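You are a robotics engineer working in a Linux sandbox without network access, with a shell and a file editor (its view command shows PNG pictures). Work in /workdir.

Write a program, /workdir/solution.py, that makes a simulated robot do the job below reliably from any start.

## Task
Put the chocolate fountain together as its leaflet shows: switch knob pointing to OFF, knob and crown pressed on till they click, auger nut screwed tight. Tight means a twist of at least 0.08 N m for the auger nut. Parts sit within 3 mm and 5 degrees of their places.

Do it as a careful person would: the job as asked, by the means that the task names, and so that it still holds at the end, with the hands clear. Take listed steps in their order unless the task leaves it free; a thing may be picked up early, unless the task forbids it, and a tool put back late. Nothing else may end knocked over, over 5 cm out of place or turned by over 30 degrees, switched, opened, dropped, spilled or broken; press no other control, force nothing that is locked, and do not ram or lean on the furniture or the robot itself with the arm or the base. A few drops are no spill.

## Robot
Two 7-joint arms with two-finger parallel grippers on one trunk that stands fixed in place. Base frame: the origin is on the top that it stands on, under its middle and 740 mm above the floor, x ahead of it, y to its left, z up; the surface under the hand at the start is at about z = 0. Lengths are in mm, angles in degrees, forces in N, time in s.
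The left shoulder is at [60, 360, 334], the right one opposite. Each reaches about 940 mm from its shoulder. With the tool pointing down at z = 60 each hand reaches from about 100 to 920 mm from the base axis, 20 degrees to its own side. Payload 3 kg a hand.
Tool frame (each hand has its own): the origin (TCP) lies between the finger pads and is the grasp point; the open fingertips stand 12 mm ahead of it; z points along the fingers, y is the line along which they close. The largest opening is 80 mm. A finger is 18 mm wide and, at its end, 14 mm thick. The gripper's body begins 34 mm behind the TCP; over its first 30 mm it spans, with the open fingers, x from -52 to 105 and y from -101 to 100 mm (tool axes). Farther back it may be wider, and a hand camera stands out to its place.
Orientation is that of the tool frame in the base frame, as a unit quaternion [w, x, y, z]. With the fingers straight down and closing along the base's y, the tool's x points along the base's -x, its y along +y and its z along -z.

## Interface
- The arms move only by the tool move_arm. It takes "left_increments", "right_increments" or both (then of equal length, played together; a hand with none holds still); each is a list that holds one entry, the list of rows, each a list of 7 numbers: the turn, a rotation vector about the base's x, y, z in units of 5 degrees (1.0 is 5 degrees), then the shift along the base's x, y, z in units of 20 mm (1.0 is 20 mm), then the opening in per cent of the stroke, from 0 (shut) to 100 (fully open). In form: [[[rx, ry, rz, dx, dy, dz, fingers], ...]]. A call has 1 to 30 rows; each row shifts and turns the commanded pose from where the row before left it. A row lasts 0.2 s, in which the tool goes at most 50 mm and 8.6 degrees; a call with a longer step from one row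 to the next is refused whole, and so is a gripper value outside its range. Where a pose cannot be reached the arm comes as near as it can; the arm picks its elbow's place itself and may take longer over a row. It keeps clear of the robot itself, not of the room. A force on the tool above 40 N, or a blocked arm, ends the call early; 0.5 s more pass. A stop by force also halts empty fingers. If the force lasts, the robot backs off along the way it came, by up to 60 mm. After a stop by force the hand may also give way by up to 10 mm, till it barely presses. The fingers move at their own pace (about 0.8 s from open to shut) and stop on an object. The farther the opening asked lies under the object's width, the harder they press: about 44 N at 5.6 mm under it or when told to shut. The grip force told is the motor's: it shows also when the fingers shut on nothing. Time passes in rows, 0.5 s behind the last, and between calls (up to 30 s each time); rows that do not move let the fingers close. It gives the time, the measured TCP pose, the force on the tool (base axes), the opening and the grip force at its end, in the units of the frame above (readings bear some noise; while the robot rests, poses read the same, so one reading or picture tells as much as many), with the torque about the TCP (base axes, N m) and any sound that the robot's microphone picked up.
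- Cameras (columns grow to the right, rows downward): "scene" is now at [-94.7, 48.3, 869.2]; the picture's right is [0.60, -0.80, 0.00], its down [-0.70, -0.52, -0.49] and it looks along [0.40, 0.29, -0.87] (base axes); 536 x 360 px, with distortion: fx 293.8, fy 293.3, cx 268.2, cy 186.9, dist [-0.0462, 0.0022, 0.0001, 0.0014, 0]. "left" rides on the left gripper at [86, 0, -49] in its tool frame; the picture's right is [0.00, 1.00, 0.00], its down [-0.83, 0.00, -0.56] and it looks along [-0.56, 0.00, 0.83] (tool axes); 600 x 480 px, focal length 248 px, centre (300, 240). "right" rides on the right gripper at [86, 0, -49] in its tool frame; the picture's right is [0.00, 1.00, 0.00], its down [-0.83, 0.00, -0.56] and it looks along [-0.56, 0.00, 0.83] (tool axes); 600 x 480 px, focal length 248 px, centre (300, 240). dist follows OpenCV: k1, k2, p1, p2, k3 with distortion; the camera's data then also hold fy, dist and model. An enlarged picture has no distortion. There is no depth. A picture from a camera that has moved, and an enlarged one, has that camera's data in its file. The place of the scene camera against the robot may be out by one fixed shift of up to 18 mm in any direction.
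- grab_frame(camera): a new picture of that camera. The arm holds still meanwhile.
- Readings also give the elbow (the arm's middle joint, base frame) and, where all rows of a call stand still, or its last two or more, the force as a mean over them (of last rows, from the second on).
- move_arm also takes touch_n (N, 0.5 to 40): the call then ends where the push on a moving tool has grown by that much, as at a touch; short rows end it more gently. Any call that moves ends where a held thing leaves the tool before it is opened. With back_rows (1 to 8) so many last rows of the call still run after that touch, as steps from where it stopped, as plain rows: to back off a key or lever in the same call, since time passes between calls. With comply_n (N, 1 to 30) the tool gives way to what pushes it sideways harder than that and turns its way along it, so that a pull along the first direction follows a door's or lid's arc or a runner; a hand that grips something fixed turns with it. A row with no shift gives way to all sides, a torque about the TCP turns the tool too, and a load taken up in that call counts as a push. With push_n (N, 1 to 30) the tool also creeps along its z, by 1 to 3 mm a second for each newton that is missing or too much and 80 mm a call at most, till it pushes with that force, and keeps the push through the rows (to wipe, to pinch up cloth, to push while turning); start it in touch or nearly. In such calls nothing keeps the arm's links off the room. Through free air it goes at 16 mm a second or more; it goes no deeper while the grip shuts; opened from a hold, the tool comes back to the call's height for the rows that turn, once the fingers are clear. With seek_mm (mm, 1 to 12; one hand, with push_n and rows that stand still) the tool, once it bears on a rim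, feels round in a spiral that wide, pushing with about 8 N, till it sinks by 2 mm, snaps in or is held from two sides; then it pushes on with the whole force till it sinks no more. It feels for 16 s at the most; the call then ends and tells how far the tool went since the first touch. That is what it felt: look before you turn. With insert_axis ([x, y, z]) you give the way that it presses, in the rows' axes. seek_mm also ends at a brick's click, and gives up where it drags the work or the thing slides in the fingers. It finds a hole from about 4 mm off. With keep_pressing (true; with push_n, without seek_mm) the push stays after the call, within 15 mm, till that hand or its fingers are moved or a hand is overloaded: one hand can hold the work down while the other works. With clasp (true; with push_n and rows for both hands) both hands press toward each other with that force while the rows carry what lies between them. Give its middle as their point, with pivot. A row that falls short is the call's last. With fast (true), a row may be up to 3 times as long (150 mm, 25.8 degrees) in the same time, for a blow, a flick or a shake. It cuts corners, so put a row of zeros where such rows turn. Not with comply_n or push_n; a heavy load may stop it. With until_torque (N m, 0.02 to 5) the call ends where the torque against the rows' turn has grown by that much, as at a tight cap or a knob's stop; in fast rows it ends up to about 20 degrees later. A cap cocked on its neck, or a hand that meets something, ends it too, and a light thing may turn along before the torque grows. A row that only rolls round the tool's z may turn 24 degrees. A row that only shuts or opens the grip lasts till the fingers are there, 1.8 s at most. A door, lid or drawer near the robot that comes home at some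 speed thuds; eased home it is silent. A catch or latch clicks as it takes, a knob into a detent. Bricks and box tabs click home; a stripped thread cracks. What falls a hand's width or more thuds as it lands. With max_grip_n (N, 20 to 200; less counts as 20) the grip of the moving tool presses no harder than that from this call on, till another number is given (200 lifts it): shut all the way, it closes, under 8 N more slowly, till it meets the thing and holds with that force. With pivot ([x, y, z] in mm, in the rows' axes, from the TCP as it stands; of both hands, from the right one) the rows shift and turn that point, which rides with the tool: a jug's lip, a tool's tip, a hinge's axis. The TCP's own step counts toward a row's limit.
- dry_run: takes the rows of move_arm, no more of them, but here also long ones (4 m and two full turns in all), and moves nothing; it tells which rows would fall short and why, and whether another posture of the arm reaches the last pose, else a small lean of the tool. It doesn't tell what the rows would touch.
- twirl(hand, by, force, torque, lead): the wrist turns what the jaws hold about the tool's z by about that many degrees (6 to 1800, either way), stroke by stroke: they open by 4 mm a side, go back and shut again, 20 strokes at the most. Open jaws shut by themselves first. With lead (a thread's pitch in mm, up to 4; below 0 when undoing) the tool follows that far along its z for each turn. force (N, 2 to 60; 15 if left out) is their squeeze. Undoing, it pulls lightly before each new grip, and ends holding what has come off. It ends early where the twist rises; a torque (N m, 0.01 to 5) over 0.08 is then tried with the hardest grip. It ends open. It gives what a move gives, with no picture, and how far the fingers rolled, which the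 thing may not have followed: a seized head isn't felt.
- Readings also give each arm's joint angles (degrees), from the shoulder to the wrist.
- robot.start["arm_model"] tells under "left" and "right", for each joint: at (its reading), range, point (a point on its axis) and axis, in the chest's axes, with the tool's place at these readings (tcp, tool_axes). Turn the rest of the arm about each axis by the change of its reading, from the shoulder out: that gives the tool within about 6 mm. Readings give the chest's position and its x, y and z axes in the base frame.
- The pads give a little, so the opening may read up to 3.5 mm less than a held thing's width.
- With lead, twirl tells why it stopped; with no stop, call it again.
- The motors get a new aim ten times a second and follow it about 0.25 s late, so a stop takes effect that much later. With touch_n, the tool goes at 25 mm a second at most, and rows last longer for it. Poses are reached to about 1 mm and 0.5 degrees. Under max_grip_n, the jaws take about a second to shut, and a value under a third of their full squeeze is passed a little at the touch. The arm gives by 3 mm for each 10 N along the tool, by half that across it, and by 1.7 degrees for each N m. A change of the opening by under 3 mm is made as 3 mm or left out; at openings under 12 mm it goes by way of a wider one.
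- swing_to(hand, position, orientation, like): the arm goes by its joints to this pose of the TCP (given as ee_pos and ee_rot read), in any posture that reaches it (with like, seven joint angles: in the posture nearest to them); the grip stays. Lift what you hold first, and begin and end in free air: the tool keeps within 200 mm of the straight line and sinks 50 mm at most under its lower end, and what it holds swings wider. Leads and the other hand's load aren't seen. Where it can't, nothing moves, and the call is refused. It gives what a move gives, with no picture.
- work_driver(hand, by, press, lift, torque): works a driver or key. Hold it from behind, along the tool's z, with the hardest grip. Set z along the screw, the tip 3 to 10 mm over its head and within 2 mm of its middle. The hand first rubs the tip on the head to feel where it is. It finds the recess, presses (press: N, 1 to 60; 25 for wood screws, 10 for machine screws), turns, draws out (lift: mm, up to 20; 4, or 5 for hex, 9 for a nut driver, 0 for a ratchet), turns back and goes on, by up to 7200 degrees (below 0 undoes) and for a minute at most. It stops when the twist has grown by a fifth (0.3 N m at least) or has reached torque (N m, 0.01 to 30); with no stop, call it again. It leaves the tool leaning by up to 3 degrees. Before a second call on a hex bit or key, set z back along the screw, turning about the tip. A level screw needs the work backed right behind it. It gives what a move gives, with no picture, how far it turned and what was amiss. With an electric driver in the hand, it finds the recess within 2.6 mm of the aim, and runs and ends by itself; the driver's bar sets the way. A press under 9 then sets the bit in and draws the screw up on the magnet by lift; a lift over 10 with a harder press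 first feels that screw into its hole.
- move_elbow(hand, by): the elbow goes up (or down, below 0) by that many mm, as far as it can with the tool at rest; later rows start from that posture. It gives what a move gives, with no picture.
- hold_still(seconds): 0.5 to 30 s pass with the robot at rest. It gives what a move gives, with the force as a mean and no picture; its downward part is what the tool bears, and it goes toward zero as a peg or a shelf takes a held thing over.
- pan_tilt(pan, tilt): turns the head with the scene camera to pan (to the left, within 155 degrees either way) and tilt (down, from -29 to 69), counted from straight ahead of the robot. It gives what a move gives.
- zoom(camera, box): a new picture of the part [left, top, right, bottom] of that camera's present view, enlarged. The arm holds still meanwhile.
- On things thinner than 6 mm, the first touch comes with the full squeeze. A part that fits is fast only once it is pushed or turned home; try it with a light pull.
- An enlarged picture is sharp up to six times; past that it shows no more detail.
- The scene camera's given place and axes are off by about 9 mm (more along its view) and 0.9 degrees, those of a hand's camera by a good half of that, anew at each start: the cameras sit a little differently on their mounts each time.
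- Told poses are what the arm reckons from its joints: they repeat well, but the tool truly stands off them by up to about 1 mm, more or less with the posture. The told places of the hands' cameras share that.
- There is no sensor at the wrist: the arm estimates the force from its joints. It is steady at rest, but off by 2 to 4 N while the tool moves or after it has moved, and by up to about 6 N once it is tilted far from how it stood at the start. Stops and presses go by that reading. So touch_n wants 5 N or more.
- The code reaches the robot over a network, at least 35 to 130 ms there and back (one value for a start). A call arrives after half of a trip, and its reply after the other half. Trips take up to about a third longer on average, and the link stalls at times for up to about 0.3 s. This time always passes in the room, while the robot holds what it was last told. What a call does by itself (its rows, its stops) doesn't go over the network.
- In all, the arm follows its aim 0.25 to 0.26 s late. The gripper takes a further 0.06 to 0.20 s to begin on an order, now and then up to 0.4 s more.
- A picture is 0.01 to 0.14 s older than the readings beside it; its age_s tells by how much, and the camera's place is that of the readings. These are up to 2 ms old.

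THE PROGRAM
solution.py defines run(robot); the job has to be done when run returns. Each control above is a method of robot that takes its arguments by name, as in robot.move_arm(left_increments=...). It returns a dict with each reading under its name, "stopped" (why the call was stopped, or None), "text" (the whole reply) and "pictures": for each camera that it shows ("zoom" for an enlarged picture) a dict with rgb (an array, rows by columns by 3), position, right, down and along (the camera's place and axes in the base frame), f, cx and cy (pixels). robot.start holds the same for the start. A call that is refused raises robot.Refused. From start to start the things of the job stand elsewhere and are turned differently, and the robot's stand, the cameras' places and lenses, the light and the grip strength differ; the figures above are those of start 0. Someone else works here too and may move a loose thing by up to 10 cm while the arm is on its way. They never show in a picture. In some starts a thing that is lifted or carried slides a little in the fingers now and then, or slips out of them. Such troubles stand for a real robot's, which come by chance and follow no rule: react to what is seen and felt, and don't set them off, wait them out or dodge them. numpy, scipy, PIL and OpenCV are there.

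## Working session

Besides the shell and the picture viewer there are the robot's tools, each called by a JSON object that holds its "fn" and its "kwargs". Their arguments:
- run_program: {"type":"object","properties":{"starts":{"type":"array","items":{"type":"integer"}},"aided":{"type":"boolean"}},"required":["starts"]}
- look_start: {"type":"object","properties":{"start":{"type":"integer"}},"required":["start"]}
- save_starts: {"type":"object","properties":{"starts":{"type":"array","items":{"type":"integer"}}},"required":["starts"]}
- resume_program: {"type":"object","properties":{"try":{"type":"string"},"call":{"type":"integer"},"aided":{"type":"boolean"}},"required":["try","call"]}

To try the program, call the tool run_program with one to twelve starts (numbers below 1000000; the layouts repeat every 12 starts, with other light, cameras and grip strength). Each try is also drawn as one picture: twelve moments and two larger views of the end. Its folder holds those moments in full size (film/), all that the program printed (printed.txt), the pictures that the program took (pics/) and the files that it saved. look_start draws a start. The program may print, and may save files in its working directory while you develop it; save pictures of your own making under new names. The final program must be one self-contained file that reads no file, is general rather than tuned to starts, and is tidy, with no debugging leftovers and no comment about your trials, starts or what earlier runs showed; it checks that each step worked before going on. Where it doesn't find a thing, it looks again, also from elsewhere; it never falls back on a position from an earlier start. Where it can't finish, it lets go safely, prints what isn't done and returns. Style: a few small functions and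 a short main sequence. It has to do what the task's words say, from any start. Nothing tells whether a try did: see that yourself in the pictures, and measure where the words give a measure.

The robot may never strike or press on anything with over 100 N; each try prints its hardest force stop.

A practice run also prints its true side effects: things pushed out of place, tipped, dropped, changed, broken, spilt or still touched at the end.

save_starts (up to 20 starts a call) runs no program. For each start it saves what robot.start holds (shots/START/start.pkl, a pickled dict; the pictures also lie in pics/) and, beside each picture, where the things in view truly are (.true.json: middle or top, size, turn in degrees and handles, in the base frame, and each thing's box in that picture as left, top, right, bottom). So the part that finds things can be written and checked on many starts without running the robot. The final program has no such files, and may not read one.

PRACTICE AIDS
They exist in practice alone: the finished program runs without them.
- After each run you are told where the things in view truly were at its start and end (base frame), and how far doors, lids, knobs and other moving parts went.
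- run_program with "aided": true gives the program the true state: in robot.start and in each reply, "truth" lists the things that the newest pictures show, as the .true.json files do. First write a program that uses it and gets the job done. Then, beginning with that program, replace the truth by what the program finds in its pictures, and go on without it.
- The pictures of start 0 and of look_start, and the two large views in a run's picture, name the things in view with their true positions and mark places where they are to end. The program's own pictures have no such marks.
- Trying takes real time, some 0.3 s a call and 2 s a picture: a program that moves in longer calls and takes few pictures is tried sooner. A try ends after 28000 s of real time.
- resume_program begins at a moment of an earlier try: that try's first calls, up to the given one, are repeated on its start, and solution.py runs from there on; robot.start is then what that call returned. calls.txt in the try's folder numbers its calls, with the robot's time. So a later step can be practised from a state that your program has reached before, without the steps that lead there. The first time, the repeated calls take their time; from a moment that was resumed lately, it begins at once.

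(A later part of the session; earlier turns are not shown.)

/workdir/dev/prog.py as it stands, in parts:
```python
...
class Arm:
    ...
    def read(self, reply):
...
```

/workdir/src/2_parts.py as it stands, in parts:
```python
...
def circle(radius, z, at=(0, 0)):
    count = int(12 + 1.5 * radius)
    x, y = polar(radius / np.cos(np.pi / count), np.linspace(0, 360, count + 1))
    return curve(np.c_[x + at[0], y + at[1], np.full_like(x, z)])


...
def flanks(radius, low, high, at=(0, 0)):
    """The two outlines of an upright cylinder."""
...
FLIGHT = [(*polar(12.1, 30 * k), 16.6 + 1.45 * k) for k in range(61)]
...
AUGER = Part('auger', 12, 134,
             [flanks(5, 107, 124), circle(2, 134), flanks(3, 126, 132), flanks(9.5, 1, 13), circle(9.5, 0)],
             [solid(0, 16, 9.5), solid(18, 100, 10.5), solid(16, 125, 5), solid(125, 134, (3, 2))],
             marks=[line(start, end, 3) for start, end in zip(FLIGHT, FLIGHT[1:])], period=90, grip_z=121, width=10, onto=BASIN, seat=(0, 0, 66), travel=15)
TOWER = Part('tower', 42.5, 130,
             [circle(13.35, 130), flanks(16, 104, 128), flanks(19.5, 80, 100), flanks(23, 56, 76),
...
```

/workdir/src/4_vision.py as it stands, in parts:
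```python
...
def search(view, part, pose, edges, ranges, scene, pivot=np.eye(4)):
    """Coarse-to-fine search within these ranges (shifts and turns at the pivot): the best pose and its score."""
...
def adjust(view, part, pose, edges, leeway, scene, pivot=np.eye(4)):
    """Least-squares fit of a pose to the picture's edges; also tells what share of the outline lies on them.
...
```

```bash
cd /workdir; cat src/4_vision.py
```

```text
# ---------------------------------------------------------------- seeing

def camera_pose(picture):
    pose = shift(*picture['position'])
    pose[:3, :3] = Rotation.from_matrix(np.c_[picture['right'], picture['down'], picture['along']]).as_matrix()
    return pose


def sample(image, pixels, how=cv2.INTER_LINEAR):
    pixels = pixels.astype(np.float32)
    return np.concatenate([cv2.remap(image, block[..., 0], block[..., 1], how)
                           for block in np.array_split(pixels, len(pixels) // 30000 + 1)])


class View:
    """A picture of a hand camera, with the hand's pose and the picture's edges and tints."""

    def __init__(self, arm, picture):
        self.told = camera_pose(picture)
        self.camera, self.tool, self.gap = self.told @ arm.correction, self.told @ inv(arm.mount), arm.gap
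        self.focal, self.centre = picture['f'], np.array([picture['cx'], picture['cy']]) - 0.5
        self.image = cv2.GaussianBlur(np.sqrt(picture['rgb'].astype(np.float32) * 255), (0, 0), 0.8)
        dx, dy = (cv2.Sobel(self.image, -1, *order) / 8 for order in ((1, 0), (0, 1)))
        power = (dx * dx + dy * dy).sum(2)
        self.noise = np.sqrt(np.median(power))
        doubled = np.dstack([(dx * dx - dy * dy).sum(2), 2 * (dx * dy).sum(2)])
        self.edges = doubled / (power + (1 + 3 * self.noise) ** 2)[..., None]      # direction, at twice its angle
        tints = np.log(self.image + 1) @ np.float32([[2 / 3, 2, 1], [2 / 3, -2, 1], [2 / 3, 0, -2]])
        self.tints = tints - np.median(tints[:len(tints) // 2], (0, 1))            # lighter, redder, yellower

    def project(self, points):
        local = apply(inv(self.camera), points)
        return self.centre + self.focal * local[..., :2] / np.maximum(local[..., 2:], 1)

    def scale(self, points):
        """Pixels to the mm at these points."""
        return self.focal / norm(points - self.camera[:3, 3], axis=1).mean()

    def normals(self, points, tangents):
        along = self.project(points + 0.1 * tangents) - self.project(points)
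        return along[..., ::-1] * [1, -1] / (norm(along, axis=-1, keepdims=True) + 1e-9)

    def inside(self, pixels):
        return np.all((pixels > 4) & (pixels < np.array(self.image.shape[1::-1]) - 5), -1)

    def behind_hand(self, rays):
        x, y, z = np.moveaxis(apply(inv(self.tool), rays), -1, 0)
        x, y = np.abs(x), np.abs(y) - self.gap / 2
        return ((x < 11) & (y > -1) & (y < 16) & (z < 13.5) | (x < 13) & (y > 3) & (y < 29) & (z < -5)
                | (x < 25) & (z < -32)).any(-1)

    def outline(self, part, pose, edges, scene):
        """The points and tangents of these edges that the camera can see, in the part's frame."""
        eye = self.camera[:3, 3]
        points, tangents = map(np.concatenate, zip(*(edge((inv(pose) @ self.camera)[:3, 3]) for edge in edges)))
        placed = apply(pose, points)
        rays = placed[:, None] + np.geomspace(0.003, 0.9, 150)[:, None] * (eye - placed)[:, None]
        hidden = self.behind_hand(rays) | ~self.inside(self.project(placed))
        for other, other_pose in {**scene, part: pose}.items():
            x, y, z = np.moveaxis(apply(inv(other_pose), rays), 2, 0)
            grow = -0.3 if other is part else 0.3
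            for at_x, at_y, low, high, out0, out1, in0, in1 in other.solids:
                radius, share = np.hypot(x - at_x, y - at_y), (z - low) / (high - low)
                hidden |= ((z > low + 0.2) & (z < high - 0.2) & (radius < out0 + share * (out1 - out0) + grow)
                           & (radius > (in0 + share * (in1 - in0) - grow if in0 else -1))).any(1)
        return points[~hidden], tangents[~hidden]

    def match(self, poses, points, tangents, blur):
        """For each pose, how well the picture's edges run along the outline."""
        field = cv2.GaussianBlur(self.edges, (0, 0), blur)
        placed = apply(poses, points)
        nx, ny = np.moveaxis(self.normals(placed, tangents @ np.swapaxes(poses[:, :3, :3], 1, 2)), 2, 0)
        found = sample(field, self.project(placed))
        return (found[..., 0] * (nx * nx - ny * ny) + found[..., 1] * 2 * nx * ny).mean(1)

    def off_tint(self, spots, radius, z, *tint):
        """For each spot, how far the colours on a ring around it are from this tint."""
        pixels = self.project(spots[:, None] + np.c_[*polar(radius, np.arange(0, 360, 30)), np.full(12, z)])
        return np.where(self.inside(pixels), norm((sample(self.tints, pixels) - tint) * [0.35, 1.2, 1.2], axis=2), 1)

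    def snap(self, points, tangents, reach):
        """For each point of an outline: the strongest edge across it, its normal, and whether there is one."""
        pixels, normals = self.project(points), self.normals(points, tangents)
        steps = np.arange(-reach - 1, reach + 1.1, 0.5)
        profile = sample(self.image, pixels[:, None] + steps[:, None] * normals[:, None], cv2.INTER_CUBIC)
        slope = norm(profile[:, 2:] - profile[:, :-2], axis=2)
        peaks = np.where((slope[:, 1:-1] >= slope[:, :-2]) & (slope[:, 1:-1] >= slope[:, 2:]), slope[:, 1:-1], 0)
        best, each = (peaks * (1 - 0.5 * np.abs(steps[2:-2]) / reach)).argmax(1), np.arange(len(points))
        before, peak, after = (slope[each, best + k] for k in range(3))
        offset = steps[2:-2][best] + np.clip(0.25 * (before - after) / (before - 2 * peak + after - 1e-6), -0.5, 0.5)
        return pixels + offset[:, None] * normals, normals, peaks[each, best] > 0.8 + 2 * self.noise


def look(arm, part=None, pose=None, margin=0.):
    """Take a picture: the whole view, or enlarged to the part's edges with a margin in mm."""
    if part is None:
        return View(arm, arm.robot.grab_frame(camera=arm.side)['pictures'][arm.side])
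    lens = arm.robot.start['pictures'][arm.side]
    size = np.array(lens['rgb'].shape[1::-1]) / 2
    relative = inv(arm.pose @ arm.mount @ arm.correction) @ pose
    local = apply(relative, np.concatenate([edge(inv(relative)[:3, 3])[0] for edge in [*part.edges, *part.marks]]))
    local[:, 2] = np.maximum(local[:, 2], 10)
    low, high = ((size + lens['f'] * (local[:, :2] + side * margin) / local[:, 2:]).clip(0, 2 * size)
                 for side in (-1, 1))
    low, high = low.min(0), high.max(0)
    half = size * np.clip(((high - low) / size).max() / 2, 1 / 6, 1)
    middle = np.clip((low + high) / 2, half, 2 * size - half)
    box = np.r_[middle - half, middle + half].round().astype(int).tolist()
    return View(arm, arm.robot.zoom(camera=arm.side, box=box)['pictures']['zoom'])


def search(view, part, pose, edges, ranges, scene, pivot=np.eye(4)):
    """Coarse-to-fine search within these ranges (shifts and turns at the pivot): the best pose and its score."""
    frame, back, free = pose @ pivot, inv(pivot), np.array(ranges) > 0
    points, tangents = view.outline(part, pose, edges, scene)
    if len(points) < 8:
        return pose, -1.
    lever = np.repeat([1, np.radians(norm(apply(back, points), axis=1).mean())], 3)
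    scale = view.scale(apply(pose, points))
    spacing = max(1 / scale, (np.prod((2 * lever * ranges)[free]) / 2500) ** (1 / free.sum()))
    steps = np.array(list(product(*(np.arange(-n, n + 1) for n in (lever * ranges / spacing).round())))) * spacing
    around = np.array(list(product(*((-1, 0, 1) if f else (0,) for f in free))))
    while True:
        scores = view.match(frame @ nudges(steps / lever) @ back, points, tangents, max(0.7, 0.4 * spacing * scale))
        best = steps[np.argsort(-scores)[:12]]
        if spacing * scale < 1.5:
            return frame @ nudges(best[0] / lever) @ back, scores.max()
        spacing /= 2
        steps = np.unique((best[:, None] + around * spacing).reshape(-1, 6).round(4), axis=0)


def adjust(view, part, pose, edges, leeway, scene, pivot=np.eye(4)):
    """Least-squares fit of a pose to the picture's edges; also tells what share of the outline lies on them.

    The leeway tells how far each shift and turn at the pivot may plausibly go.
    """
    def moved(values):
        return pose @ pivot @ nudges(values * leeway) @ inv(pivot)

    def misfits(values):
        return np.where(seen, ((view.project(apply(moved(values), points)) - pixels) * normals).sum(1) / unit, 9)

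    values = np.zeros(6)
    for reach in (4, 2.5):
        now = moved(values)
        points, tangents = view.outline(part, now, edges, scene)
        if len(points) < 8:
            return pose, 0.
        unit = max(1, 0.2 * view.scale(apply(now, points)))
        pixels, normals, seen = view.snap(apply(now, points), tangents @ now[:3, :3].T, reach * unit)
        values = least_squares(lambda v: np.r_[misfits(v), v], values, loss='cauchy', f_scale=reach / 3).x
    return moved(values), np.mean(np.abs(misfits(values)) < 1.5)


def fit(view, part, pose, ranges, leeway, scene, pivot=np.eye(4)):
    """Where the part is in this view, within these ranges of `pose`; the last range is for its own turn."""
    pose = search(view, part, pose, [*part.edges, *part.rough], [*ranges[:5], 0], scene, pivot)[0]
    pose, share = adjust(view, part, pose, part.edges, [*leeway[:5], 0], scene, pivot)
    if part.marks and ranges[5]:
        span = min(ranges[5], 30)
        pose = max((search(view, part, pose @ turn(z=angle), part.marks, [0, 0, 0, 0, 0, span], scene)
                    for angle in range(span - ranges[5], ranges[5], 2 * span)), key=lambda found: found[1])[0]
        pose, share = adjust(view, part, pose, [*part.edges, *part.marks], [*leeway[:5], 3], scene, pivot)
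    return pose, share


def scan(views, part, spots):
    """How much each spot looks like the part standing there, in each view."""
    scores = np.zeros((len(views), len(spots)))
    for view, score in zip(views, scores):
        eye = view.camera[:3, 3]
        penalty = np.median(view.off_tint(spots, *part.skin), 1) if part.skin else np.zeros(len(spots))
        likely = penalty < 0.3
        if likely.any():
            away = (eye - spots[likely])[:, :2]
            poses = nudges(np.c_[spots[likely], 0 * away, np.degrees(np.arctan2(away[:, 1], away[:, 0]))])
            typical = shift(eye[0] + 60, eye[1] + 60, spots[0, 2]) @ turn(z=225)
            points, tangents = view.outline(part, typical, [*part.edges, *part.rough], {})
            some = np.linspace(0, len(points) - 1, 70).round().astype(int)
            score[likely] = view.match(poses, points[some], tangents[some], 1.2) - penalty[likely]
    return scores
```

```bash
cd /workdir; cat src/5_job.py
```

```text
# ---------------------------------------------------------------- finding the parts

PARKING = {'left': shift(-120, 800, 400) @ pointing_down(112), 'right': shift(400, -260, 400) @ pointing_down(0)}
LOOKOUTS = [shift(325, y, 325) @ pointing_down(0, -20) for y in (270, 480, 720)]
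SPOTS = np.array(list(product(np.arange(-20, 490, 4.), np.arange(50, 1000, 4.), [0.])))


class Cell:
    """The robot, where the parts are known to be, and which of them are mounted."""

    def __init__(self, robot):
        self.robot, self.rng = robot, np.random.default_rng(0)
        self.left, self.right = Arm(robot, 'left'), Arm(robot, 'right')
        self.where, self.mounted, self.views = {}, [BASE, SHAFT], []

    def room(self):
        """For each of the SPOTS, how far it is from the known parts."""
        return np.min([np.full(len(SPOTS), np.inf)]
                      + [norm(SPOTS[:, :2] - apply(pose, np.array([[x, y, 0]]))[:, :2], axis=1) - outer
                         for part, pose in self.where.items() for x, y, _, _, outer, *_ in part.solids], 0)

    def seat(self, part):
        return self.where[part.onto] @ shift(*np.subtract(part.seat, part.onto.seat))

    def scene(self, arm):
        """Everything that may hide an edge from this arm's camera."""
        return {**self.where, arm.part: arm.pose @ arm.held} if arm.part else self.where


def park(cell, arm):
    reach(cell, arm, [[PARKING[arm.side]]])


def locate(cell, part, z=0.):
    """Find a part in the survey pictures; None if they do not show it."""
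    spots = SPOTS[cell.room() > 0.6 * part.radius] + [0, 0, z]
    scores = scan(cell.views, part, spots)
    merit = [0.3, 0.7] @ np.sort(scores, 0)[-2:]
    best = merit.argmax()
    if merit[best] < 0.25:
        return None
    return fit(cell.views[scores[:, best].argmax()], part, shift(*spots[best]), [4, 4, 0, 0, 0, 180],
               [2, 2, 0, 0, 0], cell.where)[0]


def survey(cell, wanted):
    """Look over the table, from other places too if the fountain or the wanted part does not show."""
    arm, known = cell.left, cell.where
    for spread in (0, 1, 1):
        cell.views, cell.where = [], known
        for pose in sorted(LOOKOUTS, key=lambda pose: pose[1, 3] * np.sign(480 - arm.pose[1, 3])):
            aside = shift(*spread * cell.rng.uniform([0, -70, 0], [60, 70, 70]))
            reach(cell, arm, [[aside @ pose @ turn(z=spread * cell.rng.uniform(-25, 25))]])
            cell.views.append(look(arm))
        cell.where = {}
        if BASIN not in cell.mounted:
            base = locate(cell, BASE)
            found = {} if base is None else {part: base @ shift(*part.seat) for part in cell.mounted}
        else:
            basin = locate(cell, BASIN, BASIN.seat[2])
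            found = {} if basin is None else {part: shift(*(basin - known[BASIN])[:2, 3]) @ known[part]
                                              for part in cell.mounted}
        cell.where = found
        for part in (BASIN, LARGE, MEDIUM, SMALL, TOWER, STAND, CROWN, NUT, KNOB):
            if part not in cell.mounted and (pose := locate(cell, part)) is not None:
                cell.where[part] = pose
        if AUGER not in cell.mounted and STAND in cell.where:
            cell.where[AUGER] = cell.where[STAND] @ shift(z=12)
        if BASE in cell.where and wanted in cell.where:
            return
    cell.where = known
    raise Stuck(f'the {wanted.name if BASE in found else "base"} is not to be seen')


def examine(cell, arm, part, ranges, leeway=(2, 2, 1, 0, 0)):
    """Measure a part's pose in an enlarged picture."""
    view = look(arm, part, cell.where[part], max(ranges[:3]) + 2)
    pose, share = fit(view, part, cell.where[part], ranges, leeway, cell.scene(arm))
    if share < 0.6:
        raise Stuck(f'the {part.name} is not where it was expected')
    cell.where[part] = pose
    return view


def calibrate(cell, arm, part):
    """Find how the camera truly sits on the hand: seen from all sides, the part must come out at one place."""
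    above, sightings = cell.where[part] @ shift(z=part.height), []
    for height, headings in ((30, (-90, 90)), (150, (90, -90))):
        for heading in headings:
            tool = shift(*above[:3, 3]) @ shift(z=height) @ pointing_down(heading)
            reach(cell, arm, [[tool @ turn(z=angle)] for angle in (0, -30, 30)], bias=[0, 50, 50])
            view = examine(cell, arm, part, [25, 25, 20, 0, 0, 0], (9, 9, 9, 0, 0))
            sightings.append((view.told, (inv(view.camera) @ cell.where[part])[:, 3]))

    def scatter(values):
        places = [(told @ nudges(values[:6]) @ local)[:3] - [*values[6:], 0] for told, local in sightings]
        return np.r_[np.ravel(places), values[:3] / 60, values[3:6] / 3]

    result = least_squares(scatter, [0] * 6 + [*above[:2, 3]])
    if np.abs(result.fun).max() > 2:
        raise Stuck(f'the {part.name} moved while the {arm.side} camera was being calibrated')
    arm.correction = nudges(result.x[:6])
    cell.where[part][:3, 3] = *result.x[6:], 0


# ---------------------------------------------------------------- handling

def grips(part, lean):
    """The tool poses, in the part's frame, by which it may be gripped with this lean."""
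    return [shift(z=part.grip_z) @ pointing_down(heading, -lean) @ shift(z=-lean / 11)
            for heading in range(0, 360, 60 if part is BASIN else 6 if lean > 40 else 15)]


def approach(part, tool):
    """The tool with its fingertips well above the part, and at this grip."""
    return [shift(z=part.height - part.grip_z + 37) @ tool, tool]


def lowest(cell, part, held):
    """The tool's pose with the part on its seat, or as near to it as the auger's tip lets the palm come."""
    tool = cell.seat(part) @ inv(held)
    if AUGER in cell.mounted:
        tool[2, 3] = max(tool[2, 3], cell.where[AUGER][2, 3] + AUGER.height + 2 - PALM)
    return tool


def feeds(cell, part, held):
    """For each way that the part fits: the tool drawn aside to see the seat, above the seat, and on it."""
    chains = []
    for angle in np.arange(0, 360, part.period or 30):
        above = shift(z=part.travel + 12) @ cell.seat(part) @ turn(z=angle) @ inv(held)
        aside = shift(*-(part.radius + 12) * (part is not BASIN) * above[:2, 0], 25) @ above
        chains.append([aside, above, shift(z=3) @ lowest(cell, part, held @ turn(z=-angle))])
    return chains


def beneath(cell, part):
    return [other for other in cell.mounted if other.seat[:2] == part.seat[:2]]


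def hover(cell, arm, part, to_mount):
    """Bring the open hand over a part, leaning as little as will do; returns the grip that it is set for."""
    for lean in (0, 8, 19, 31, 41, 48, 55):
        if lean > part.lean and (to_mount or part is BASIN):
            break
        holds, costs = grips(part, lean), 0.
        if to_mount:
            kinds = holds if part.period else holds[:1]
            chains = [chain for grip in kinds for chain in feeds(cell, part, inv(grip))]
            costs = np.full(len(kinds), np.inf)
            for cost, index, _ in plan(cell, arm, chains, [part, *beneath(cell, part)])[::-1]:
                costs[index * len(kinds) // len(chains)] = cost
        try:
            return holds[reach(cell, arm, [approach(part, cell.where[part] @ grip) for grip in holds], [part], costs)]
        except OutOfReach:
            continue
    raise OutOfReach(f'the {part.name} is out of reach')


def inspect(cell, arm, part):
    """Bring the empty hand over a part and measure its place."""
    reach(cell, arm, [approach(part, cell.where[part] @ grip)[:1] for lean in (0, 19) for grip in grips(part, lean)])
    examine(cell, arm, part, [6, 6, 0, 0, 0, 10])


def pick(cell, arm, part, to_mount):
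    """Look closely at a part, grip it and lift it."""
    arm.fingers(part.width + 12)
    for turned in (180, 15) if part.period else (0,):
        grip = hover(cell, arm, part, to_mount)
        examine(cell, arm, part, [10, 10, 0, 0, 0, turned])
    above, tool = approach(part, cell.where[part] @ grip)
    arm.move(above)
    if arm.move(tool, speed=25, touch_n=7)['stopped']:
        raise Stuck(f'the fingers met something beside the {part.name}')
    arm.fingers(0)
    if abs(arm.gap - part.width + 1) > 3.5:
        raise Stuck(f'the fingers did not close on the {part.name}')
    arm.part, arm.held = part, inv(grip)
    del cell.where[part]
    arm.move(above, above, speed=40)
    check_hold(cell, arm)


def check_hold(cell, arm):
    """Measure how the part sits in the fingers."""
    part = arm.part
    if arm.gap < part.width - 4.5:
        arm.part = None
        raise Stuck(f'the {part.name} slipped out of the fingers')
    view = look(arm, part, arm.pose @ arm.held, 8)
    pose, share = fit(view, part, view.tool @ arm.held, [4, 0, 6, 0, 7, 8], [2, 1, 2, 1, 3], {}, inv(arm.held))
    if share < 0.6:
        raise Stuck(f'the {part.name} is not in the fingers as it was gripped')
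    arm.held = inv(view.tool) @ pose


def release(cell, arm):
    """Open the fingers and draw them up."""
    part, arm.part = arm.part, None
    cell.where[part] = arm.pose @ arm.held
    arm.fingers(part.width + 12)
    arm.move(approach(part, arm.aim)[0], speed=50)


def free_spots(cell, part):
    """A few bare places on the table with room for the part and the hand, the handiest first."""
    bare = np.min([view.off_tint(SPOTS, part.radius + 12, 0, 0, 0, 0).max(1) for view in cell.views], 0) < 0.3
    room = np.min([cell.room(), LEAFLETS[0] - 50 - SPOTS[:, 0], SPOTS[:, 1] - NEIGHBOUR[0] - 100], 0) - part.radius
    reach_out = norm(SPOTS[:, :2] - cell.left.points[0, :2], axis=1)
    merit = np.minimum(room, 50) - 0.1 * np.abs(reach_out - 420)
    spots, left = [], bare & (room > 12) & (reach_out > 300)
    while left.any() and len(spots) < 5:
        spots.append(SPOTS[left][merit[left].argmax()])
        left &= norm(SPOTS - spots[-1], axis=1) > 45
    return spots


def set_down(cell, arm):
    """Stand the held part where the hand can take it from above."""
    part = arm.part
    places = [shift(*spot) @ turn(z=angle) for spot in free_spots(cell, part) for angle in range(0, 360, 30)]
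    chains = [approach(part, shift(z=3) @ place @ inv(arm.held)) for place in places]
    place = places[reach(cell, arm, chains, bias=np.arange(len(places)) // 12 * 10)]
    check_hold(cell, arm)
    above, tool = approach(part, place @ inv(arm.held))
    arm.move(above, shift(z=6) @ tool, speed=40)
    arm.move(shift(z=-2) @ tool, speed=8, touch_n=6)
    release(cell, arm)
    cell.where[part] = place


def fetch(cell, arm, part):
    """Get a part into the hand; one that cannot be gripped fit for mounting is first moved to a better place."""
    try:
        pick(cell, arm, part, True)
    except OutOfReach:
        pick(cell, arm, part, False)
        set_down(cell, arm)
        pick(cell, arm, part, True)


# ---------------------------------------------------------------- mounting

def feed(cell, arm):
    """Line the held part up with its seat and lower it there, till it is free no more."""
    part = arm.part
    index = reach(cell, arm, feeds(cell, part, arm.held), beneath(cell, part))
    if part is not BASIN:       # which hides its seat
        examine(cell, arm, part.onto, [6, 6, 0, 0, 0, 15 * (part.onto is BASIN)])
    arm.move(*[feeds(cell, part, arm.held)[index][1]] * 2, speed=60)
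    check_hold(cell, arm)
    _, above, goal = feeds(cell, part, arm.held)[index]
    arm.move(*[shift(z=-9) @ above] * 2, speed=30)
    arm.move(shift(z=part.snug - 2) @ goal, speed=14, touch_n=12)
    print('   fed', part.name, (arm.pose - goal)[:3, 3] + [0, 0, 3], arm.force)
    if arm.pose[2, 3] > goal[2, 3] + part.snug:
        arm.move(above, speed=30)
        raise Stuck(f'the {part.name} does not go on')


def press(arm):
    """Push the held part down till it clicks."""
    start, rest, heard = arm.aim, arm.force[2], None
    while not heard and arm.force[2] - rest < 33 and arm.aim[2, 3] > start[2, 3] - 20:
        heard = arm.move(shift(z=-1.2) @ arm.aim, speed=6).get('heard')
        print('   press', arm.pose[:3, 3], arm.force, heard)
    arm.move(shift(z=max(0, arm.force[2] - rest) / 3.3) @ arm.aim, speed=10)
    if not heard:
        raise Stuck(f'the {arm.part.name} did not click')


def screw(arm):
    """Turn the held nut down till it is tight."""
    arm.move(shift(z=-5) @ arm.aim, speed=4, touch_n=5)
    for _ in range(4):
        reply = arm.read(arm.robot.twirl(hand=arm.side, by=1800, force=20, torque=0.13, lead=1))
        arm.aim = arm.pose
        print(reply['text'])
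        if reply['stopped']:
            return


def install(cell, arm, part):
    survey(cell, part)
    if part is BASIN:
        inspect(cell, arm, BASE)
    fetch(cell, arm, part)
    feed(cell, arm)
    if part in (KNOB, CROWN):
        press(arm)
    if part is NUT:
        screw(arm)
    release(cell, arm)
    cell.where[part][2, 3] = cell.seat(part)[2, 3]
    examine(cell, arm, part, [3, 3, 6, 0, 0, 10], (2, 2, 3, 1, 1))
    cell.mounted.append(part)
```

```bash
cd /workdir/dev; cat build.sh dbg.py x7.py x9.py log.sh show.py refit.py mock.py t20.py
```

```text
#!/bin/bash
# dev/build.sh [extra dev files...] : concatenates the sources (and dev files) into solution.py
cd /workdir
cat src/[0-9]*.py "$@" > solution.py
cat src/[0-9]*.py > dev/prog.py
python3 -m pyflakes solution.py 2>/dev/null; python3 -c "import ast;ast.parse(open('solution.py').read())"; wc -l solution.py


# ================================================================ development hooks
import pickle, time, traceback, os
np.set_printoptions(precision=2, suppress=True, linewidth=190)


class Rec:
    """Counts calls, remembers truth and picture metadata."""

    quiet = False

    def __init__(s, robot, n=0):
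        s.real, s.n, s.start, s.Refused, s.T, s.meta, s.last, s.t = robot, n, robot.start, robot.Refused, {}, [], robot.start, 0
        s.note(robot.start)

    def note(s, rep):
        t = rep.get('truth') or []
        for thing in (t['things'] if isinstance(t, dict) else t):
            s.T[thing['name']] = thing
        s.t = rep.get('t', s.t)

    def __getattr__(s, name):
        def call(**kw):
            try:
                rep = getattr(s.real, name)(**kw)
            except s.Refused as e:
                if not s.quiet: print(f'[{s.n}] {name} REFUSED {e}', np.round(kw.get('position', [])), np.round(kw.get('like', [])))
                raise
            s.n += 1
            s.note(rep)
            if name == 'dry_run' and 'short' in rep['text']:
                print(rep['text'][:400])
            if 'left_ee_pos' in rep:
                s.last = rep
            if rep.get('pictures'):
                s.meta.append(dict(n=s.n, side=kw.get('camera'), key=list(rep['pictures'])[0], truth=rep.get('truth'),
                                   gap={k: s.last[k + '_finger_gap'] for k in ('left', 'right')}))
            extra = {k: v for k, v in rep.items() if k not in s.start and k not in ('truth', 'pictures', 'taken')
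                     and not any(w in k for w in ('mean force', 'joints allow', 'of its own', 'times', 'stops so far'))}
            if name != 'dry_run' and (rep.get('stopped') or extra or name == 'twirl'):
                extra = {k: v for k, v in extra.items() if not k.startswith('stopped')}
                print(f'[{s.n}] t={s.t} {name} stopped={str(rep.get("stopped")).replace("the force on the tool changed by as much as was asked", "TOUCH").split("; the commanded")[0]} z={rep.get("left_ee_pos")} F={rep.get("left_wrist_force")} {extra}')
            return rep
        return call


def true_pose(rec, part):
    t = rec.T[{'base': 'fountain base', 'basin': 'steel basin'}.get(part.name, part.name)]
    x, y, z = t['centre']
    if part is BASE:
        return shift(x, y) @ turn(z=t['yaw'] - 90) @ shift(-27.5)
    return shift(x, y, t['foot_top_z'][0]) @ turn(z=t['yaw'] - 90) @ shift(9. * (part is TOWER))


REC = None
_fit = fit
FITS = []


def fit(view, part, pose, ranges, leeway, scene, pivot=np.eye(4)):
    t0 = time.time()
    out, share = _fit(view, part, pose, ranges, leeway, scene, pivot)
    d, r = difference(pose, out)
    FITS.append(dict(k=len(REC.meta) - 1, part=part.name, pose=pose, out=out, ranges=ranges, leeway=leeway, pivot=pivot,
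                     scene={p.name: v for p, v in scene.items()}, camera=view.camera, tool=view.tool, share=share))
    if view.focal > 249 or pivot[2, 2] < 0:
        inhand = pivot[2, 2] < 0
        h = inv(view.tool) @ out
        print(f'[{REC.n}] t={REC.t} fit#{len(FITS) - 1} {part.name}{" HELD" if inhand else ""} at {out[:3, 3]} yaw {yaw_of(out):.1f} tilt {tilt_of(out):.1f} '
              f'moved {d} {r} share {share:.2f} ({time.time() - t0:.1f}s)')
    return out, share


_reach = reach


_route = route
GOAL = [None]
ALL_REACH = False


def route(cell, arm, goal):
    GOAL[0] = goal
    way = _route(cell, arm, goal)
    if way is None:
        print('   no route to', goal.round())
    return way


def reach(cell, arm, options, ignore=(), bias=0.):
    t0 = time.time()
    i = _reach(cell, arm, options, ignore, bias)
    d, r = difference(arm.aim, arm.pose)
    if len(options[0]) > 1 or ALL_REACH:
        print(f'[{REC.n}] t={REC.t} reach {arm.pose[:3, 3].round()} lean {180 - tilt_of(arm.pose):.0f} q {arm.joints.round()} plan-q {(GOAL[0] - arm.joints).round()} err {norm(d):.1f}/{norm(r):.1f} ({time.time() - t0:.1f}s)')
    return i


BY_NAME = {p.name: p for p in list(globals().values()) if isinstance(p, Part)}


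def checkpoint(cell, tag):
    arms = {a.side: {k: (v.name if isinstance(v, Part) else v) for k, v in vars(a).items() if k != 'robot'} for a in (cell.left, cell.right)}
    start = {k: v for k, v in REC.start.items() if k != 'truth'}
    state = dict(arms=arms, where={p.name: v for p, v in cell.where.items()}, mounted=[p.name for p in cell.mounted],
                 views=[{k: (x.astype(np.float16) if getattr(x, 'ndim', 0) == 3 else x) for k, x in vars(v).items()} for v in cell.views], start=start, T=REC.T, n=REC.n)
    pickle.dump(state, open(f'ck_{tag}.pkl', 'wb'))
    print(f'=== checkpoint {tag} after call {REC.n} t={REC.t}')


def begin(robot, path=None):
    global REC
    REC = Rec(robot)
    if path is None:
        return Cell(REC)
    state = pickle.load(open(path, 'rb'))
    REC.start, REC.T, REC.n = state['start'], state['T'], state['n']
    cell = Cell(REC)
    for a in (cell.left, cell.right):
        vars(a).update(state['arms'][a.side])
        a.part = BY_NAME.get(a.part)
    cell.where = {BY_NAME[k]: v for k, v in state['where'].items()}
    cell.mounted = [BY_NAME[k] for k in state['mounted']]
    for v in state['views']:
        view = View.__new__(View)
        vars(view).update({k: (x.astype(np.float32) if getattr(x, 'ndim', 0) == 3 else x) for k, x in v.items()})
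        cell.views.append(view)
    return cell


def finish(cell):
    print('t', REC.t, 'calls', REC.n)
    pickle.dump(dict(meta=REC.meta, fits=FITS, mount={a.side: a.mount for a in (cell.left, cell.right)},
                     cal={a.side: a.correction for a in (cell.left, cell.right)}), open('meta.pkl', 'wb'))


def tell(part):
    t = REC.T.get({'base': 'fountain base', 'basin': 'steel basin'}.get(part.name, part.name))
    if t: print('TRUE', part.name, t['centre'], t['foot_top_z'], 'yaw', t['yaw'], 'tilt', t['tilt'])


_feed = feed
CKS = True


def feed(cell, arm):
    if CKS: checkpoint(cell, arm.part.name.replace(' ', '_') + '_held')
    _feed(cell, arm)
    if CKS and arm.part in (CROWN, NUT): checkpoint(cell, arm.part.name.replace(' ', '_') + '_fed')


def run(robot):
    cell = begin(robot)
    try:
        arm = cell.left
        park(cell, cell.right)
        for k in range(2):
            try:
                survey(cell, BASE)
                calibrate(cell, arm, BASE)
                break
            except Stuck as e:
                print('STUCK', e)
        print('cal', difference(np.eye(4), arm.correction))
        for part in STEPS:
            for k in range(2):
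                try:
                    install(cell, arm, part)
                    break
                except Stuck as e:
                    print('STUCK', e)
                    if arm.part or k:
                        raise
            tell(part)
            checkpoint(cell, part.name.replace(' ', '_') + '_done')
    except Exception:
        traceback.print_exc()
    finish(cell)


def run(robot):
    cell = begin(robot, open('/workdir/dev/ck.txt').read().strip())
    try:
        arm = cell.left
        global survey, fetch
        for part in STEPS:
            if part in cell.mounted:
                continue
            for k in range(2):
                try:
                    if arm.part:
                        keep = survey, fetch
                        survey = fetch = lambda *a: None
                        try:
                            install(cell, arm, part)
                        finally:
                            survey, fetch = keep
                    else:
                        install(cell, arm, part)
                    break
                except Stuck as e:
                    print('STUCK', e); tell(part)
                    if arm.part or k or 'expected' in str(e) and part in cell.where and cell.where[part][2, 3] > 20:
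                        raise
            tell(part)
            checkpoint(cell, part.name.replace(' ', '_') + '_done')
    except Exception:
        traceback.print_exc()
    finish(cell)
#!/bin/bash
# compact view of a run's prints
grep -v "^left\|^right\|^chest\|^head" /workdir/runs/$1*/printed.txt | grep -v "${2:-reach}" | cut -c1-175
"""python3 dev/show.py RUN out.png cols scale fit#... : overlays of fits"""
from off import *
BY = {p.name: p for p in vars(P).values() if isinstance(p, P.Part)}
def getfit(run, i):
    M = pickle.load(open(run + '/meta.pkl', 'rb')); f = M['fits'][i]; m = load(run)[f['k']]
    v = view(m); v.camera = f['camera']; v.tool = f['tool']
    return v, BY[f['part']], f, {BY[k]: x for k, x in f['scene'].items()}
if __name__ == '__main__':
    run = glob.glob('/workdir/runs/' + sys.argv[1] + '*')[0]; ims = []
    for a in sys.argv[5:]:
        v, part, f, scene = getfit(run, int(a.rstrip('r')))
        ims.append(draw(v, [] if a.endswith('r') else [(part, f['out'], [*part.edges, *part.marks])], scene, float(sys.argv[4])))
    sheet(ims, '/workdir/v/' + sys.argv[2], int(sys.argv[3]))
"""python3 refit.py RUN fit#... : repeats recorded fits with the present code"""
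from show import *
run = glob.glob('/workdir/runs/' + sys.argv[1] + '*')[0]
for a in sys.argv[2:]:
    v, part, f, scene = getfit(run, int(a))
    out, share = P.fit(v, part, f['pose'], f['ranges'], f['leeway'], scene, f['pivot'])
    print(a, part.name, out[:3, 3].round(2), round(P.yaw_of(out), 1), round(P.tilt_of(out), 1), round(share, 2), 'was', f['out'][:3, 3].round(2), round(f['share'], 2))
import pickle, json, glob, sys, time, numpy as np
sys.path.insert(0, '/workdir/dev')
import prog as P
from scipy.spatial.transform import Rotation
np.set_printoptions(precision=1, suppress=True, linewidth=170)
class Mock:
    class Refused(Exception): pass
    def __init__(s, k):
        s.start = pickle.load(open(f'/workdir/shots/{k}/start.pkl', 'rb'))
        s.state = dict(s.start); s.kin = {side: P.Arm(s, side) for side in ('left', 'right')}; s.calls = 0; s.verbose = True
    def put(s, side, pose, q):
        x, y, z, w = Rotation.from_matrix(pose[:3, :3]).as_quat()
        s.state.update({side + '_ee_pos': pose[:3, 3].tolist(), side + '_ee_rot': [w, x, y, z], side + '_joint angles': list(q)})
        s.kin[side].read(s.state); s.calls += 1
        return dict(s.state)
    def swing_to(s, hand, position, orientation, like):
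        pose = P.shift(*position); w, x, y, z = orientation; pose[:3, :3] = Rotation.from_quat([x, y, z, w]).as_matrix()
        if s.verbose: print('  swing', hand, np.array(position), np.array(like))
        return s.put(hand, pose, like)
    def play(s, kw):
        side = 'left' if 'left_increments' in kw else 'right'; a = s.kin[side]; pose, q, ok = a.pose.copy(), a.joints[None], True
        for r in kw[side + '_increments'][0]:
            pose[:3, :3] = P.turn(*np.array(r[:3]) * 5)[:3, :3] @ pose[:3, :3]; pose[:3, 3] += np.array(r[3:6]) * 20
            q, arr = a.solve(pose[None], q, 6); ok &= bool(arr[0])
        return side, pose, q[0], ok
    def dry_run(s, **kw): return {'text': 'in reach' if s.play(kw)[3] else 'short'}
    def move_arm(s, **kw): return s.put(*s.play(kw)[:3])
def truth(k):
    T = {}
    for f in glob.glob(f'/workdir/shots/{k}/pics/*.true.json'):
        for t in json.load(open(f))['things']: T[t['name']] = t
    return T
BY = {p.name: p for p in vars(P).values() if isinstance(p, P.Part)}
def restore(path, k=0):
    st = pickle.load(open(path, 'rb')); r = Mock(k); r.start = st['start']; r.state = dict(r.start)
    r.kin = {side: P.Arm(r, side) for side in ('left', 'right')}
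    c = P.Cell(r)
    for a in (c.left, c.right):
        vars(a).update(st['arms'][a.side]); a.part = BY.get(a.part); r.put(a.side, a.pose, a.joints)
    c.where = {BY[k]: v for k, v in st['where'].items()}; c.mounted = [BY[k] for k in st['mounted']]
    for v in st['views']:
        view = P.View.__new__(P.View); vars(view).update({k: (x.astype(np.float32) if getattr(x, 'ndim', 0) == 3 else x) for k, x in v.items()}); c.views.append(view)
    return r, c
def why(cell, arm, q, ignore=()):
    upper, lower = arm.balls(q[None]); x, y, z, radius = np.moveaxis(lower[0], 1, 0); out = {}
    foot, slope = P.LEAFLETS[0], np.radians(P.LEAFLETS[1])
    G = {'leaf': np.maximum((foot - x) * np.sin(slope) + z * np.cos(slope), z - 280), 'neigh': np.maximum(y - P.NEIGHBOUR[0], z - P.NEIGHBOUR[1]),
         'table': np.where(np.arange(len(z)) < len(P.HAND) + 6, z - 4, np.inf)}
    posts = [('trunk', 0, 0, 900, 60)] + [(f'ped{i}', *arm.points[0, :2], *step) for i, step in enumerate(P.PEDESTAL)]
    posts += [(f'{part.name}{i}', *P.apply(pose, np.array([[at_x, at_y, top]]))[0], max(radii[:2]))
              for part, pose in cell.where.items() if part not in ignore for i, (at_x, at_y, _, top, *radii) in enumerate(part.solids)]
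    for n, px, py, top, size in posts: G[n] = np.hypot(np.maximum(np.hypot(x - px, y - py) - size, 0), np.maximum(z - top, 0))
    res = [(round(float((g - radius).min()), 1), n, int((g - radius).argmin()) - 6) for n, g in G.items()]
    other = cell.left if arm is cell.right else cell.right
    res += [(round(float(P.ball_gaps(lower[:, 4:], upper[:, :4])[0]), 1), 'own', 0),
            (round(float(P.ball_gaps(np.concatenate([upper, lower], 1), np.concatenate(other.balls(other.joints[None]), 1))[0]), 1), 'other', 0)]
    return sorted(res)[:3]
# planner-only walk through the job on the true layouts
from mock import *
from prog import *
import prog
names = {'base': 'fountain base', 'basin': 'steel basin'}
def tp(T, part):
    t = T[names.get(part.name, part.name)]; x, y, z = t['centre']
    if part is BASE: return shift(x, y) @ turn(z=t['yaw'] - 90) @ shift(-27.5)
    return shift(x, y, t['foot_top_z'][0]) @ turn(z=t['yaw'] - 90)
import glob, pickle
def full_truth(k):
    T = truth(k)
    run = {0: '009_start0'}.get(k, f'010_start{k + 12}')
    m = pickle.load(open(f'/workdir/runs/{run}/meta.pkl', 'rb'))
    m = m['meta'] if isinstance(m, dict) else m
    for e in m[:3]:
        t = e.get('truth') or []
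        for thing in (t['things'] if isinstance(t, dict) else t): T.setdefault(thing['name'], thing)
    return T
prog.examine = lambda *a, **k: None
prog.check_hold = lambda *a: None
prog.free_spots = lambda cell, part: [s for s in (np.array(v, float) for v in ([80, 780, 0], [20, 760, 0], [130, 750, 0], [60, 850, 0], [140, 850, 0]))
        if cell.room()[norm(SPOTS - s, axis=1).argmin()] > part.radius + 30]
def fingers(s, o, **k):
    s.opening = o; s.gap = s.next_gap
Arm.fingers = fingers
_reach = prog.reach
LOG = []
def reach(cell, arm, options, *a, **k):
    i = _reach(cell, arm, options, *a, **k); LOG.append(f'{180 - tilt_of(arm.pose):.0f}/{arm.joints[3]:.0f}'); return i
prog.reach = reach
if __name__ == '__main__':
  for k in map(int, sys.argv[1:]):
    r = Mock(k); r.verbose = False; r.state['stopped'] = None; c = Cell(r); T = full_truth(k); arm = c.left
    for part in (BASE, *STEPS):
        c.where[part] = tp(T, part)
    c.where[SHAFT] = c.where[BASE] @ shift(*SHAFT.seat); c.where[STAND] = c.where[AUGER] @ shift(z=-12)
    park(c, c.right); reach(c, arm, [[LOOKOUTS[0]]])
    print(k, 'base r', norm(c.where[BASE][:2, 3] - [60, 360]).round())
    for part in STEPS:
        t0 = time.time(); LOG.clear(); arm.next_gap = part.width - 1
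        try:
            fetch(c, arm, part); feed(c, arm); release(c, arm)
        except Stuck as e:
            LOG.append('FAIL ' + str(e)); arm.part = None
        c.where[part] = c.seat(part); c.mounted.append(part)
        print('  ', part.name, LOG, f'{time.time() - t0:.0f}s', flush=True)
        reach(c, arm, [[LOOKOUTS[1]]])
```

```bash
cd /workdir/dev; cat off.py; python3 show.py 034 a.png 2 1 25 24; ./log.sh 034 | tail -30; nproc
```

```text
import pickle, json, glob, sys, time, types, os, numpy as np, cv2
sys.path.insert(0, '/workdir/dev')
import prog as P
from prog import shift, turn, apply, inv, norm
from PIL import Image
from scipy.spatial.transform import Rotation
np.set_printoptions(precision=2, suppress=True, linewidth=190)
def pic(png):
    d = json.load(open(png[:-4] + '.json')); d['rgb'] = np.array(Image.open(png).convert('RGB')); return d
def load(run, cal=None):
    """views of a run"""
    meta = pickle.load(open(run + '/meta.pkl', 'rb'))
    files = [f for f in sorted(glob.glob(run + '/pics/*.png')) if '/000_' not in f]
    extra = {}
    if isinstance(meta, dict): extra, meta = meta, meta['meta']
    files = files[len(files) - len(meta):]
    out = []
    for f, m in zip(files, meta):
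        side = m['side']
        if 'mount' in extra: mount = extra['mount'][side]
        else:
            c = P.camera_pose(pic(run + f'/pics/000_{side}.png'))
            k = int(run.split('start')[-1])
            mount = None
        out.append(dict(m, file=f, mount=mount))
    return out
def view(m, cal=np.eye(4), mount=None):
    arm = types.SimpleNamespace(correction=cal, mount=m['mount'] if mount is None else mount, gap=m['gap'][m['side']])
    v = P.View(arm, pic(m['file'])); v.file = m['file']; return v
NAMES = {'base': 'fountain base', 'basin': 'steel basin'}
def true_pose(T, part):
    t = T[NAMES.get(part.name, part.name)]; x, y, z = t['centre']
    if part is P.BASE: return shift(x, y) @ turn(z=t['yaw'] - 90) @ shift(-27.5)
    return shift(x, y, t['foot_top_z'][0]) @ turn(z=t['yaw'] - 90) @ shift(9. * (part is P.TOWER))
def truths(ms):
    T = {}
    for m in ms:
        for t in m['truth'] or []: T[t['name']] = t
    return T
def draw(v, items, scene={}, scale=1):
    im = pic(v.file)['rgb'].copy(); im = cv2.resize(im, None, fx=scale, fy=scale, interpolation=cv2.INTER_CUBIC)
    for part, pose, edges in items:
        pts, _ = v.outline(part, pose, edges, scene)
        for u in (v.project(apply(pose, pts)) + 0.5) * scale - 0.5:
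            cv2.circle(im, tuple((u * 16).round().astype(int).tolist()), 16, (0, 255, 0), -1, cv2.LINE_AA, 4)
    return im[::-1, ::-1]
def sheet(ims, path, cols):
    ims = list(ims) + [np.zeros_like(ims[0])] * (-len(ims) % cols)
    Image.fromarray(np.vstack([np.hstack(ims[i:i + cols]) for i in range(0, len(ims), cols)])).save(path)
RUNS = ['/workdir/runs/009_start0'] + sorted(glob.glob('/workdir/runs/010_*'))
def survey_run(run):
    ms = load(run)
    mount = inv(shift(325, 480, 325) @ P.pointing_down(0, -20)) @ P.camera_pose(pic(ms[1]['file']))
    for m in ms: m['mount'] = mount
    return ms
[103] t=147.5 fit#11 basin at [385.14 690.46  -1.04] yaw -35.3 tilt 0.0 moved [-0.09 -0.02 -0.11] [ 0.    0.   -0.01] share 0.96 (0.5s)
[108] t=156.0 fit#12 basin HELD at [385.14 690.31  64.1 ] yaw -35.3 tilt 0.1 moved [-0.38  0.73  0.51] [ 0.16  0.15 -0.12] share 0.93 (0.2s)
=== checkpoint basin_held after call 108 t=156.0
[112] t=160.0 fit#13 basin HELD at [384.68 466.41  92.67] yaw -59.3 tilt 0.9 moved [0.07 0.17 0.15] [ 0.54 -0.29  0.07] share 0.86 (0.2s)
   fed basin [-0.09  0.41  0.61] [-1.9  1.1 -2. ]
[117] t=167.3 fit#14 basin at [384.29 465.98  51.15] yaw -59.2 tilt 0.3 moved [ 0.13 -1.   -0.39] [-0.22  0.16  0.05] share 0.91 (0.3s)
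TRUE basin [384.0, 466.0, 74.0] [52.0, 96.0] yaw -89.0 tilt 0
=== checkpoint basin_done after call 117 t=167.3
[130] t=188.0 fit#23 auger at [219.31 636.41  12.14] yaw -92.9 tilt 0.0 moved [ 1.18 -0.09  0.14] [ -0.    -0.   -92.89] share 0.83 (0.6s)
[133] t=190.3 fit#24 auger at [219.12 636.46  12.2 ] yaw -93.2 tilt 0.0 moved [-0.19  0.05  0.06] [ 0.    0.   -0.28] share 0.77 (0.3s)
[138] t=197.1 fit#25 auger HELD at [221.14 640.09  56.45] yaw -87.8 tilt 3.9 moved [ 1.15  4.59 -6.08] [ 3.54 -1.16  5.35] share 0.53 (0.2s)
STUCK the auger is not in the fingers as it was gripped
TRUE auger [220.0, 637.0, 130.0] [63.0, 197.0] yaw -93.0 tilt 1
Traceback (most recent call last):
  File "solution.py", line 1074, in run
    install(cell, arm, part)
    ~~~~~~~^^^^^^^^^^^^^^^^^
  File "solution.py", line 894, in install
    fetch(cell, arm, part)
    ~~~~~^^^^^^^^^^^^^^^^^
  File "solution.py", line 842, in fetch
    pick(cell, arm, part, True)
    ~~~~^^^^^^^^^^^^^^^^^^^^^^^
  File "solution.py", line 788, in pick
    check_hold(cell, arm)
    ~~~~~~~~~~^^^^^^^^^^^
  File "solution.py", line 800, in check_hold
    raise Stuck(f'the {part.name} is not in the fingers as it was gripped')
<run_path>.Stuck: the auger is not in the fingers as it was gripped
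t 197.1 calls 138
2
```

View /workdir/v/a.png

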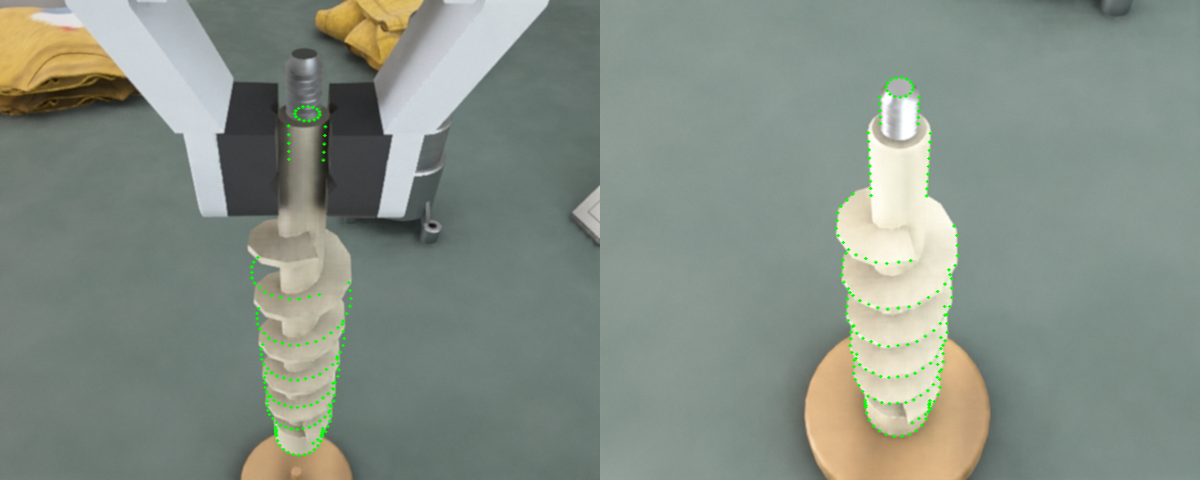

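```bash
cd /workdir && python3 - <<'E'
import re
p='src/2_parts.py'; s=open(p).read()
s=s.replace("""             [flanks(5, 107, 124), circle(2, 134), flanks(3, 126, 132), flanks(9.5, 1, 13), circle(9.5, 0)],""","""             [flanks(5, 107, 124), circle(4.7, 125), circle(2, 134), flanks(3, 126, 132), flanks(9.5, 1, 13),
              circle(9.5, 0)],""")
s=s.replace("""zip(FLIGHT, FLIGHT[1:])], period=90, grip_z=121, width=10,""","""zip(FLIGHT, FLIGHT[1:])], period=90,
             grip_z=121, width=10,""")
open(p,'w').write(s)
p='src/4_vision.py'; s=open(p).read()
s=s.replace("""    pose = search(view, part, pose, [*part.edges, *part.rough], [*ranges[:5], 0], scene, pivot)[0]
    pose, share = adjust(view, part, pose, part.edges, [*leeway[:5], 0], scene, pivot)""","""    edges = [*part.edges, *part.marks] if 0 < ranges[5] < 10 else part.edges
    pose = search(view, part, pose, [*edges, *part.rough], [*ranges[:5], 0], scene, pivot)[0]
    pose, share = adjust(view, part, pose, edges, [*leeway[:5], 0], scene, pivot)""")
open(p,'w').write(s)
E
dev/build.sh; cd dev; python3 refit.py 034 12 13 23 24 25; ./log.sh 028 | grep fit# | cut -c1-150
```

```text
906 solution.py
12 basin [385.14 690.31  64.1 ] -35.3 0.1 0.94 was [385.14 690.31  64.1 ] 0.93
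13 basin [384.69 466.41  92.67] -59.3 0.9 0.86 was [384.68 466.41  92.67] 0.86
23 auger [219.32 636.42  12.15] -92.7 0.0 0.78 was [219.31 636.41  12.14] 0.83
24 auger [219.12 636.45  12.28] -93.0 0.0 0.75 was [219.12 636.46  12.2 ] 0.77
25 auger [220.15 637.2   62.68] -93.5 0.5 0.85 was [221.14 640.09  56.45] 0.52
[107] t=170.0 fit#0 base at [362.54 465.54  -0.48] yaw 178.1 tilt 0.0 moved [-0.31  0.45 -0.48] [0. 0. 0.] share 0.90 (0.1s)
[109] t=172.6 fit#1 basin HELD at [362.21 465.09  92.25] yaw 178.2 tilt 0.3 moved [ 0.01  0.   -0.02] [-0.05  0.02 -0.04] share 0.94 (0.2s)
[115] t=182.0 fit#2 basin at [362.79 465.13  51.52] yaw 178.0 tilt 0.1 moved [ 0.43 -0.4   0.07] [ 0.08 -0.16 -0.18] share 0.98 (0.5s)
[128] t=202.9 fit#11 auger at [199.75 649.36  11.6 ] yaw -87.0 tilt 0.0 moved [ 0.23  0.16 -0.4 ] [  0.     0.   -87.01] share 0.88 (0.6s)
[131] t=205.1 fit#12 auger at [199.72 649.4   11.71] yaw -86.4 tilt 0.0 moved [-0.02  0.04  0.11] [0.   0.   0.59] share 0.87 (0.6s)
[136] t=212.4 fit#13 auger HELD at [199.74 649.66  62.42] yaw -86.6 tilt 0.3 moved [-0.24  0.23  0.3 ] [ 0.14 -0.11  0.09] share 0.82 (0.1s)
[139] t=215.9 fit#14 basin at [362.67 465.58  51.34] yaw 178.1 tilt 0.1 moved [ 0.19  0.4  -0.19] [0.   0.   0.07] share 0.99 (0.3s)
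[141] t=217.7 fit#15 auger HELD at [363.1  465.49  91.89] yaw -92.4 tilt 0.3 moved [-0.09 -0.05 -0.2 ] [-0.08  0.26 -0.44] share 0.82 (0.2s)
[147] t=225.3 fit#16 auger at [363.09 465.53  66.08] yaw -92.6 tilt 0.1 moved [ 0.05 -0.37  0.47] [-0.21 -0.05 -0.65] share 0.83 (0.3s)
[160] t=245.2 fit#25 tower at [232.62 801.05  -0.65] yaw -1.0 tilt 0.0 moved [-0.2   0.16 -0.65] [  -0.     -0.   -119.97] share 0.88 (0.6s)
[163] t=247.2 fit#26 tower at [232.66 800.9   -0.67] yaw 119.0 tilt 0.0 moved [ 0.03 -0.15 -0.02] [  0.     0.   120.02] share 0.86 (0.5s)
[168] t=257.8 fit#27 tower HELD at [232.49 800.37  47.56] yaw 118.9 tilt 0.2 moved [-2.02 -0.34 -0.25] [-0.14 -0.16  0.16] share 0.95 (0.2s)
[171] t=261.6 fit#28 basin at [362.19 465.32  50.94] yaw 178.1 tilt 0.1 moved [-0.26  0.12 -0.39] [-0.   -0.   -0.01] share 0.94 (0.3s)
[173] t=264.1 fit#29 tower HELD at [363.42 464.72 211.81] yaw 57.9 tilt 0.1 moved [ 0.06 -0.02  0.14] [ 0.1   0.02 -0.06] share 0.84 (0.2s)
[181] t=284.0 fit#30 tower at [363.27 464.73  54.18] yaw 57.8 tilt 0.0 moved [ 1.07 -0.55 -0.3 ] [-0.03 -0.04  0.01] share 0.94 (0.3s)
[194] t=305.9 fit#38 large tier at [400.42 309.86  -0.52] yaw 0.0 tilt 0.0 moved [ 0.19  0.4  -0.52] [0. 0. 0.] share 0.82 (0.3s)
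[199] t=312.3 fit#39 large tier HELD at [400.38 310.01  33.59] yaw -0.1 tilt 0.2 moved [0.21 1.36 0.5 ] [0.23 0.06 0.  ] share 0.92 (0.3s)
[202] t=317.4 fit#40 tower at [362.75 461.37  55.08] yaw 57.8 tilt 0.0 moved [-1.33 -3.08  0.9 ] [0. 0. 0.] share 0.47 (0.2s)
```

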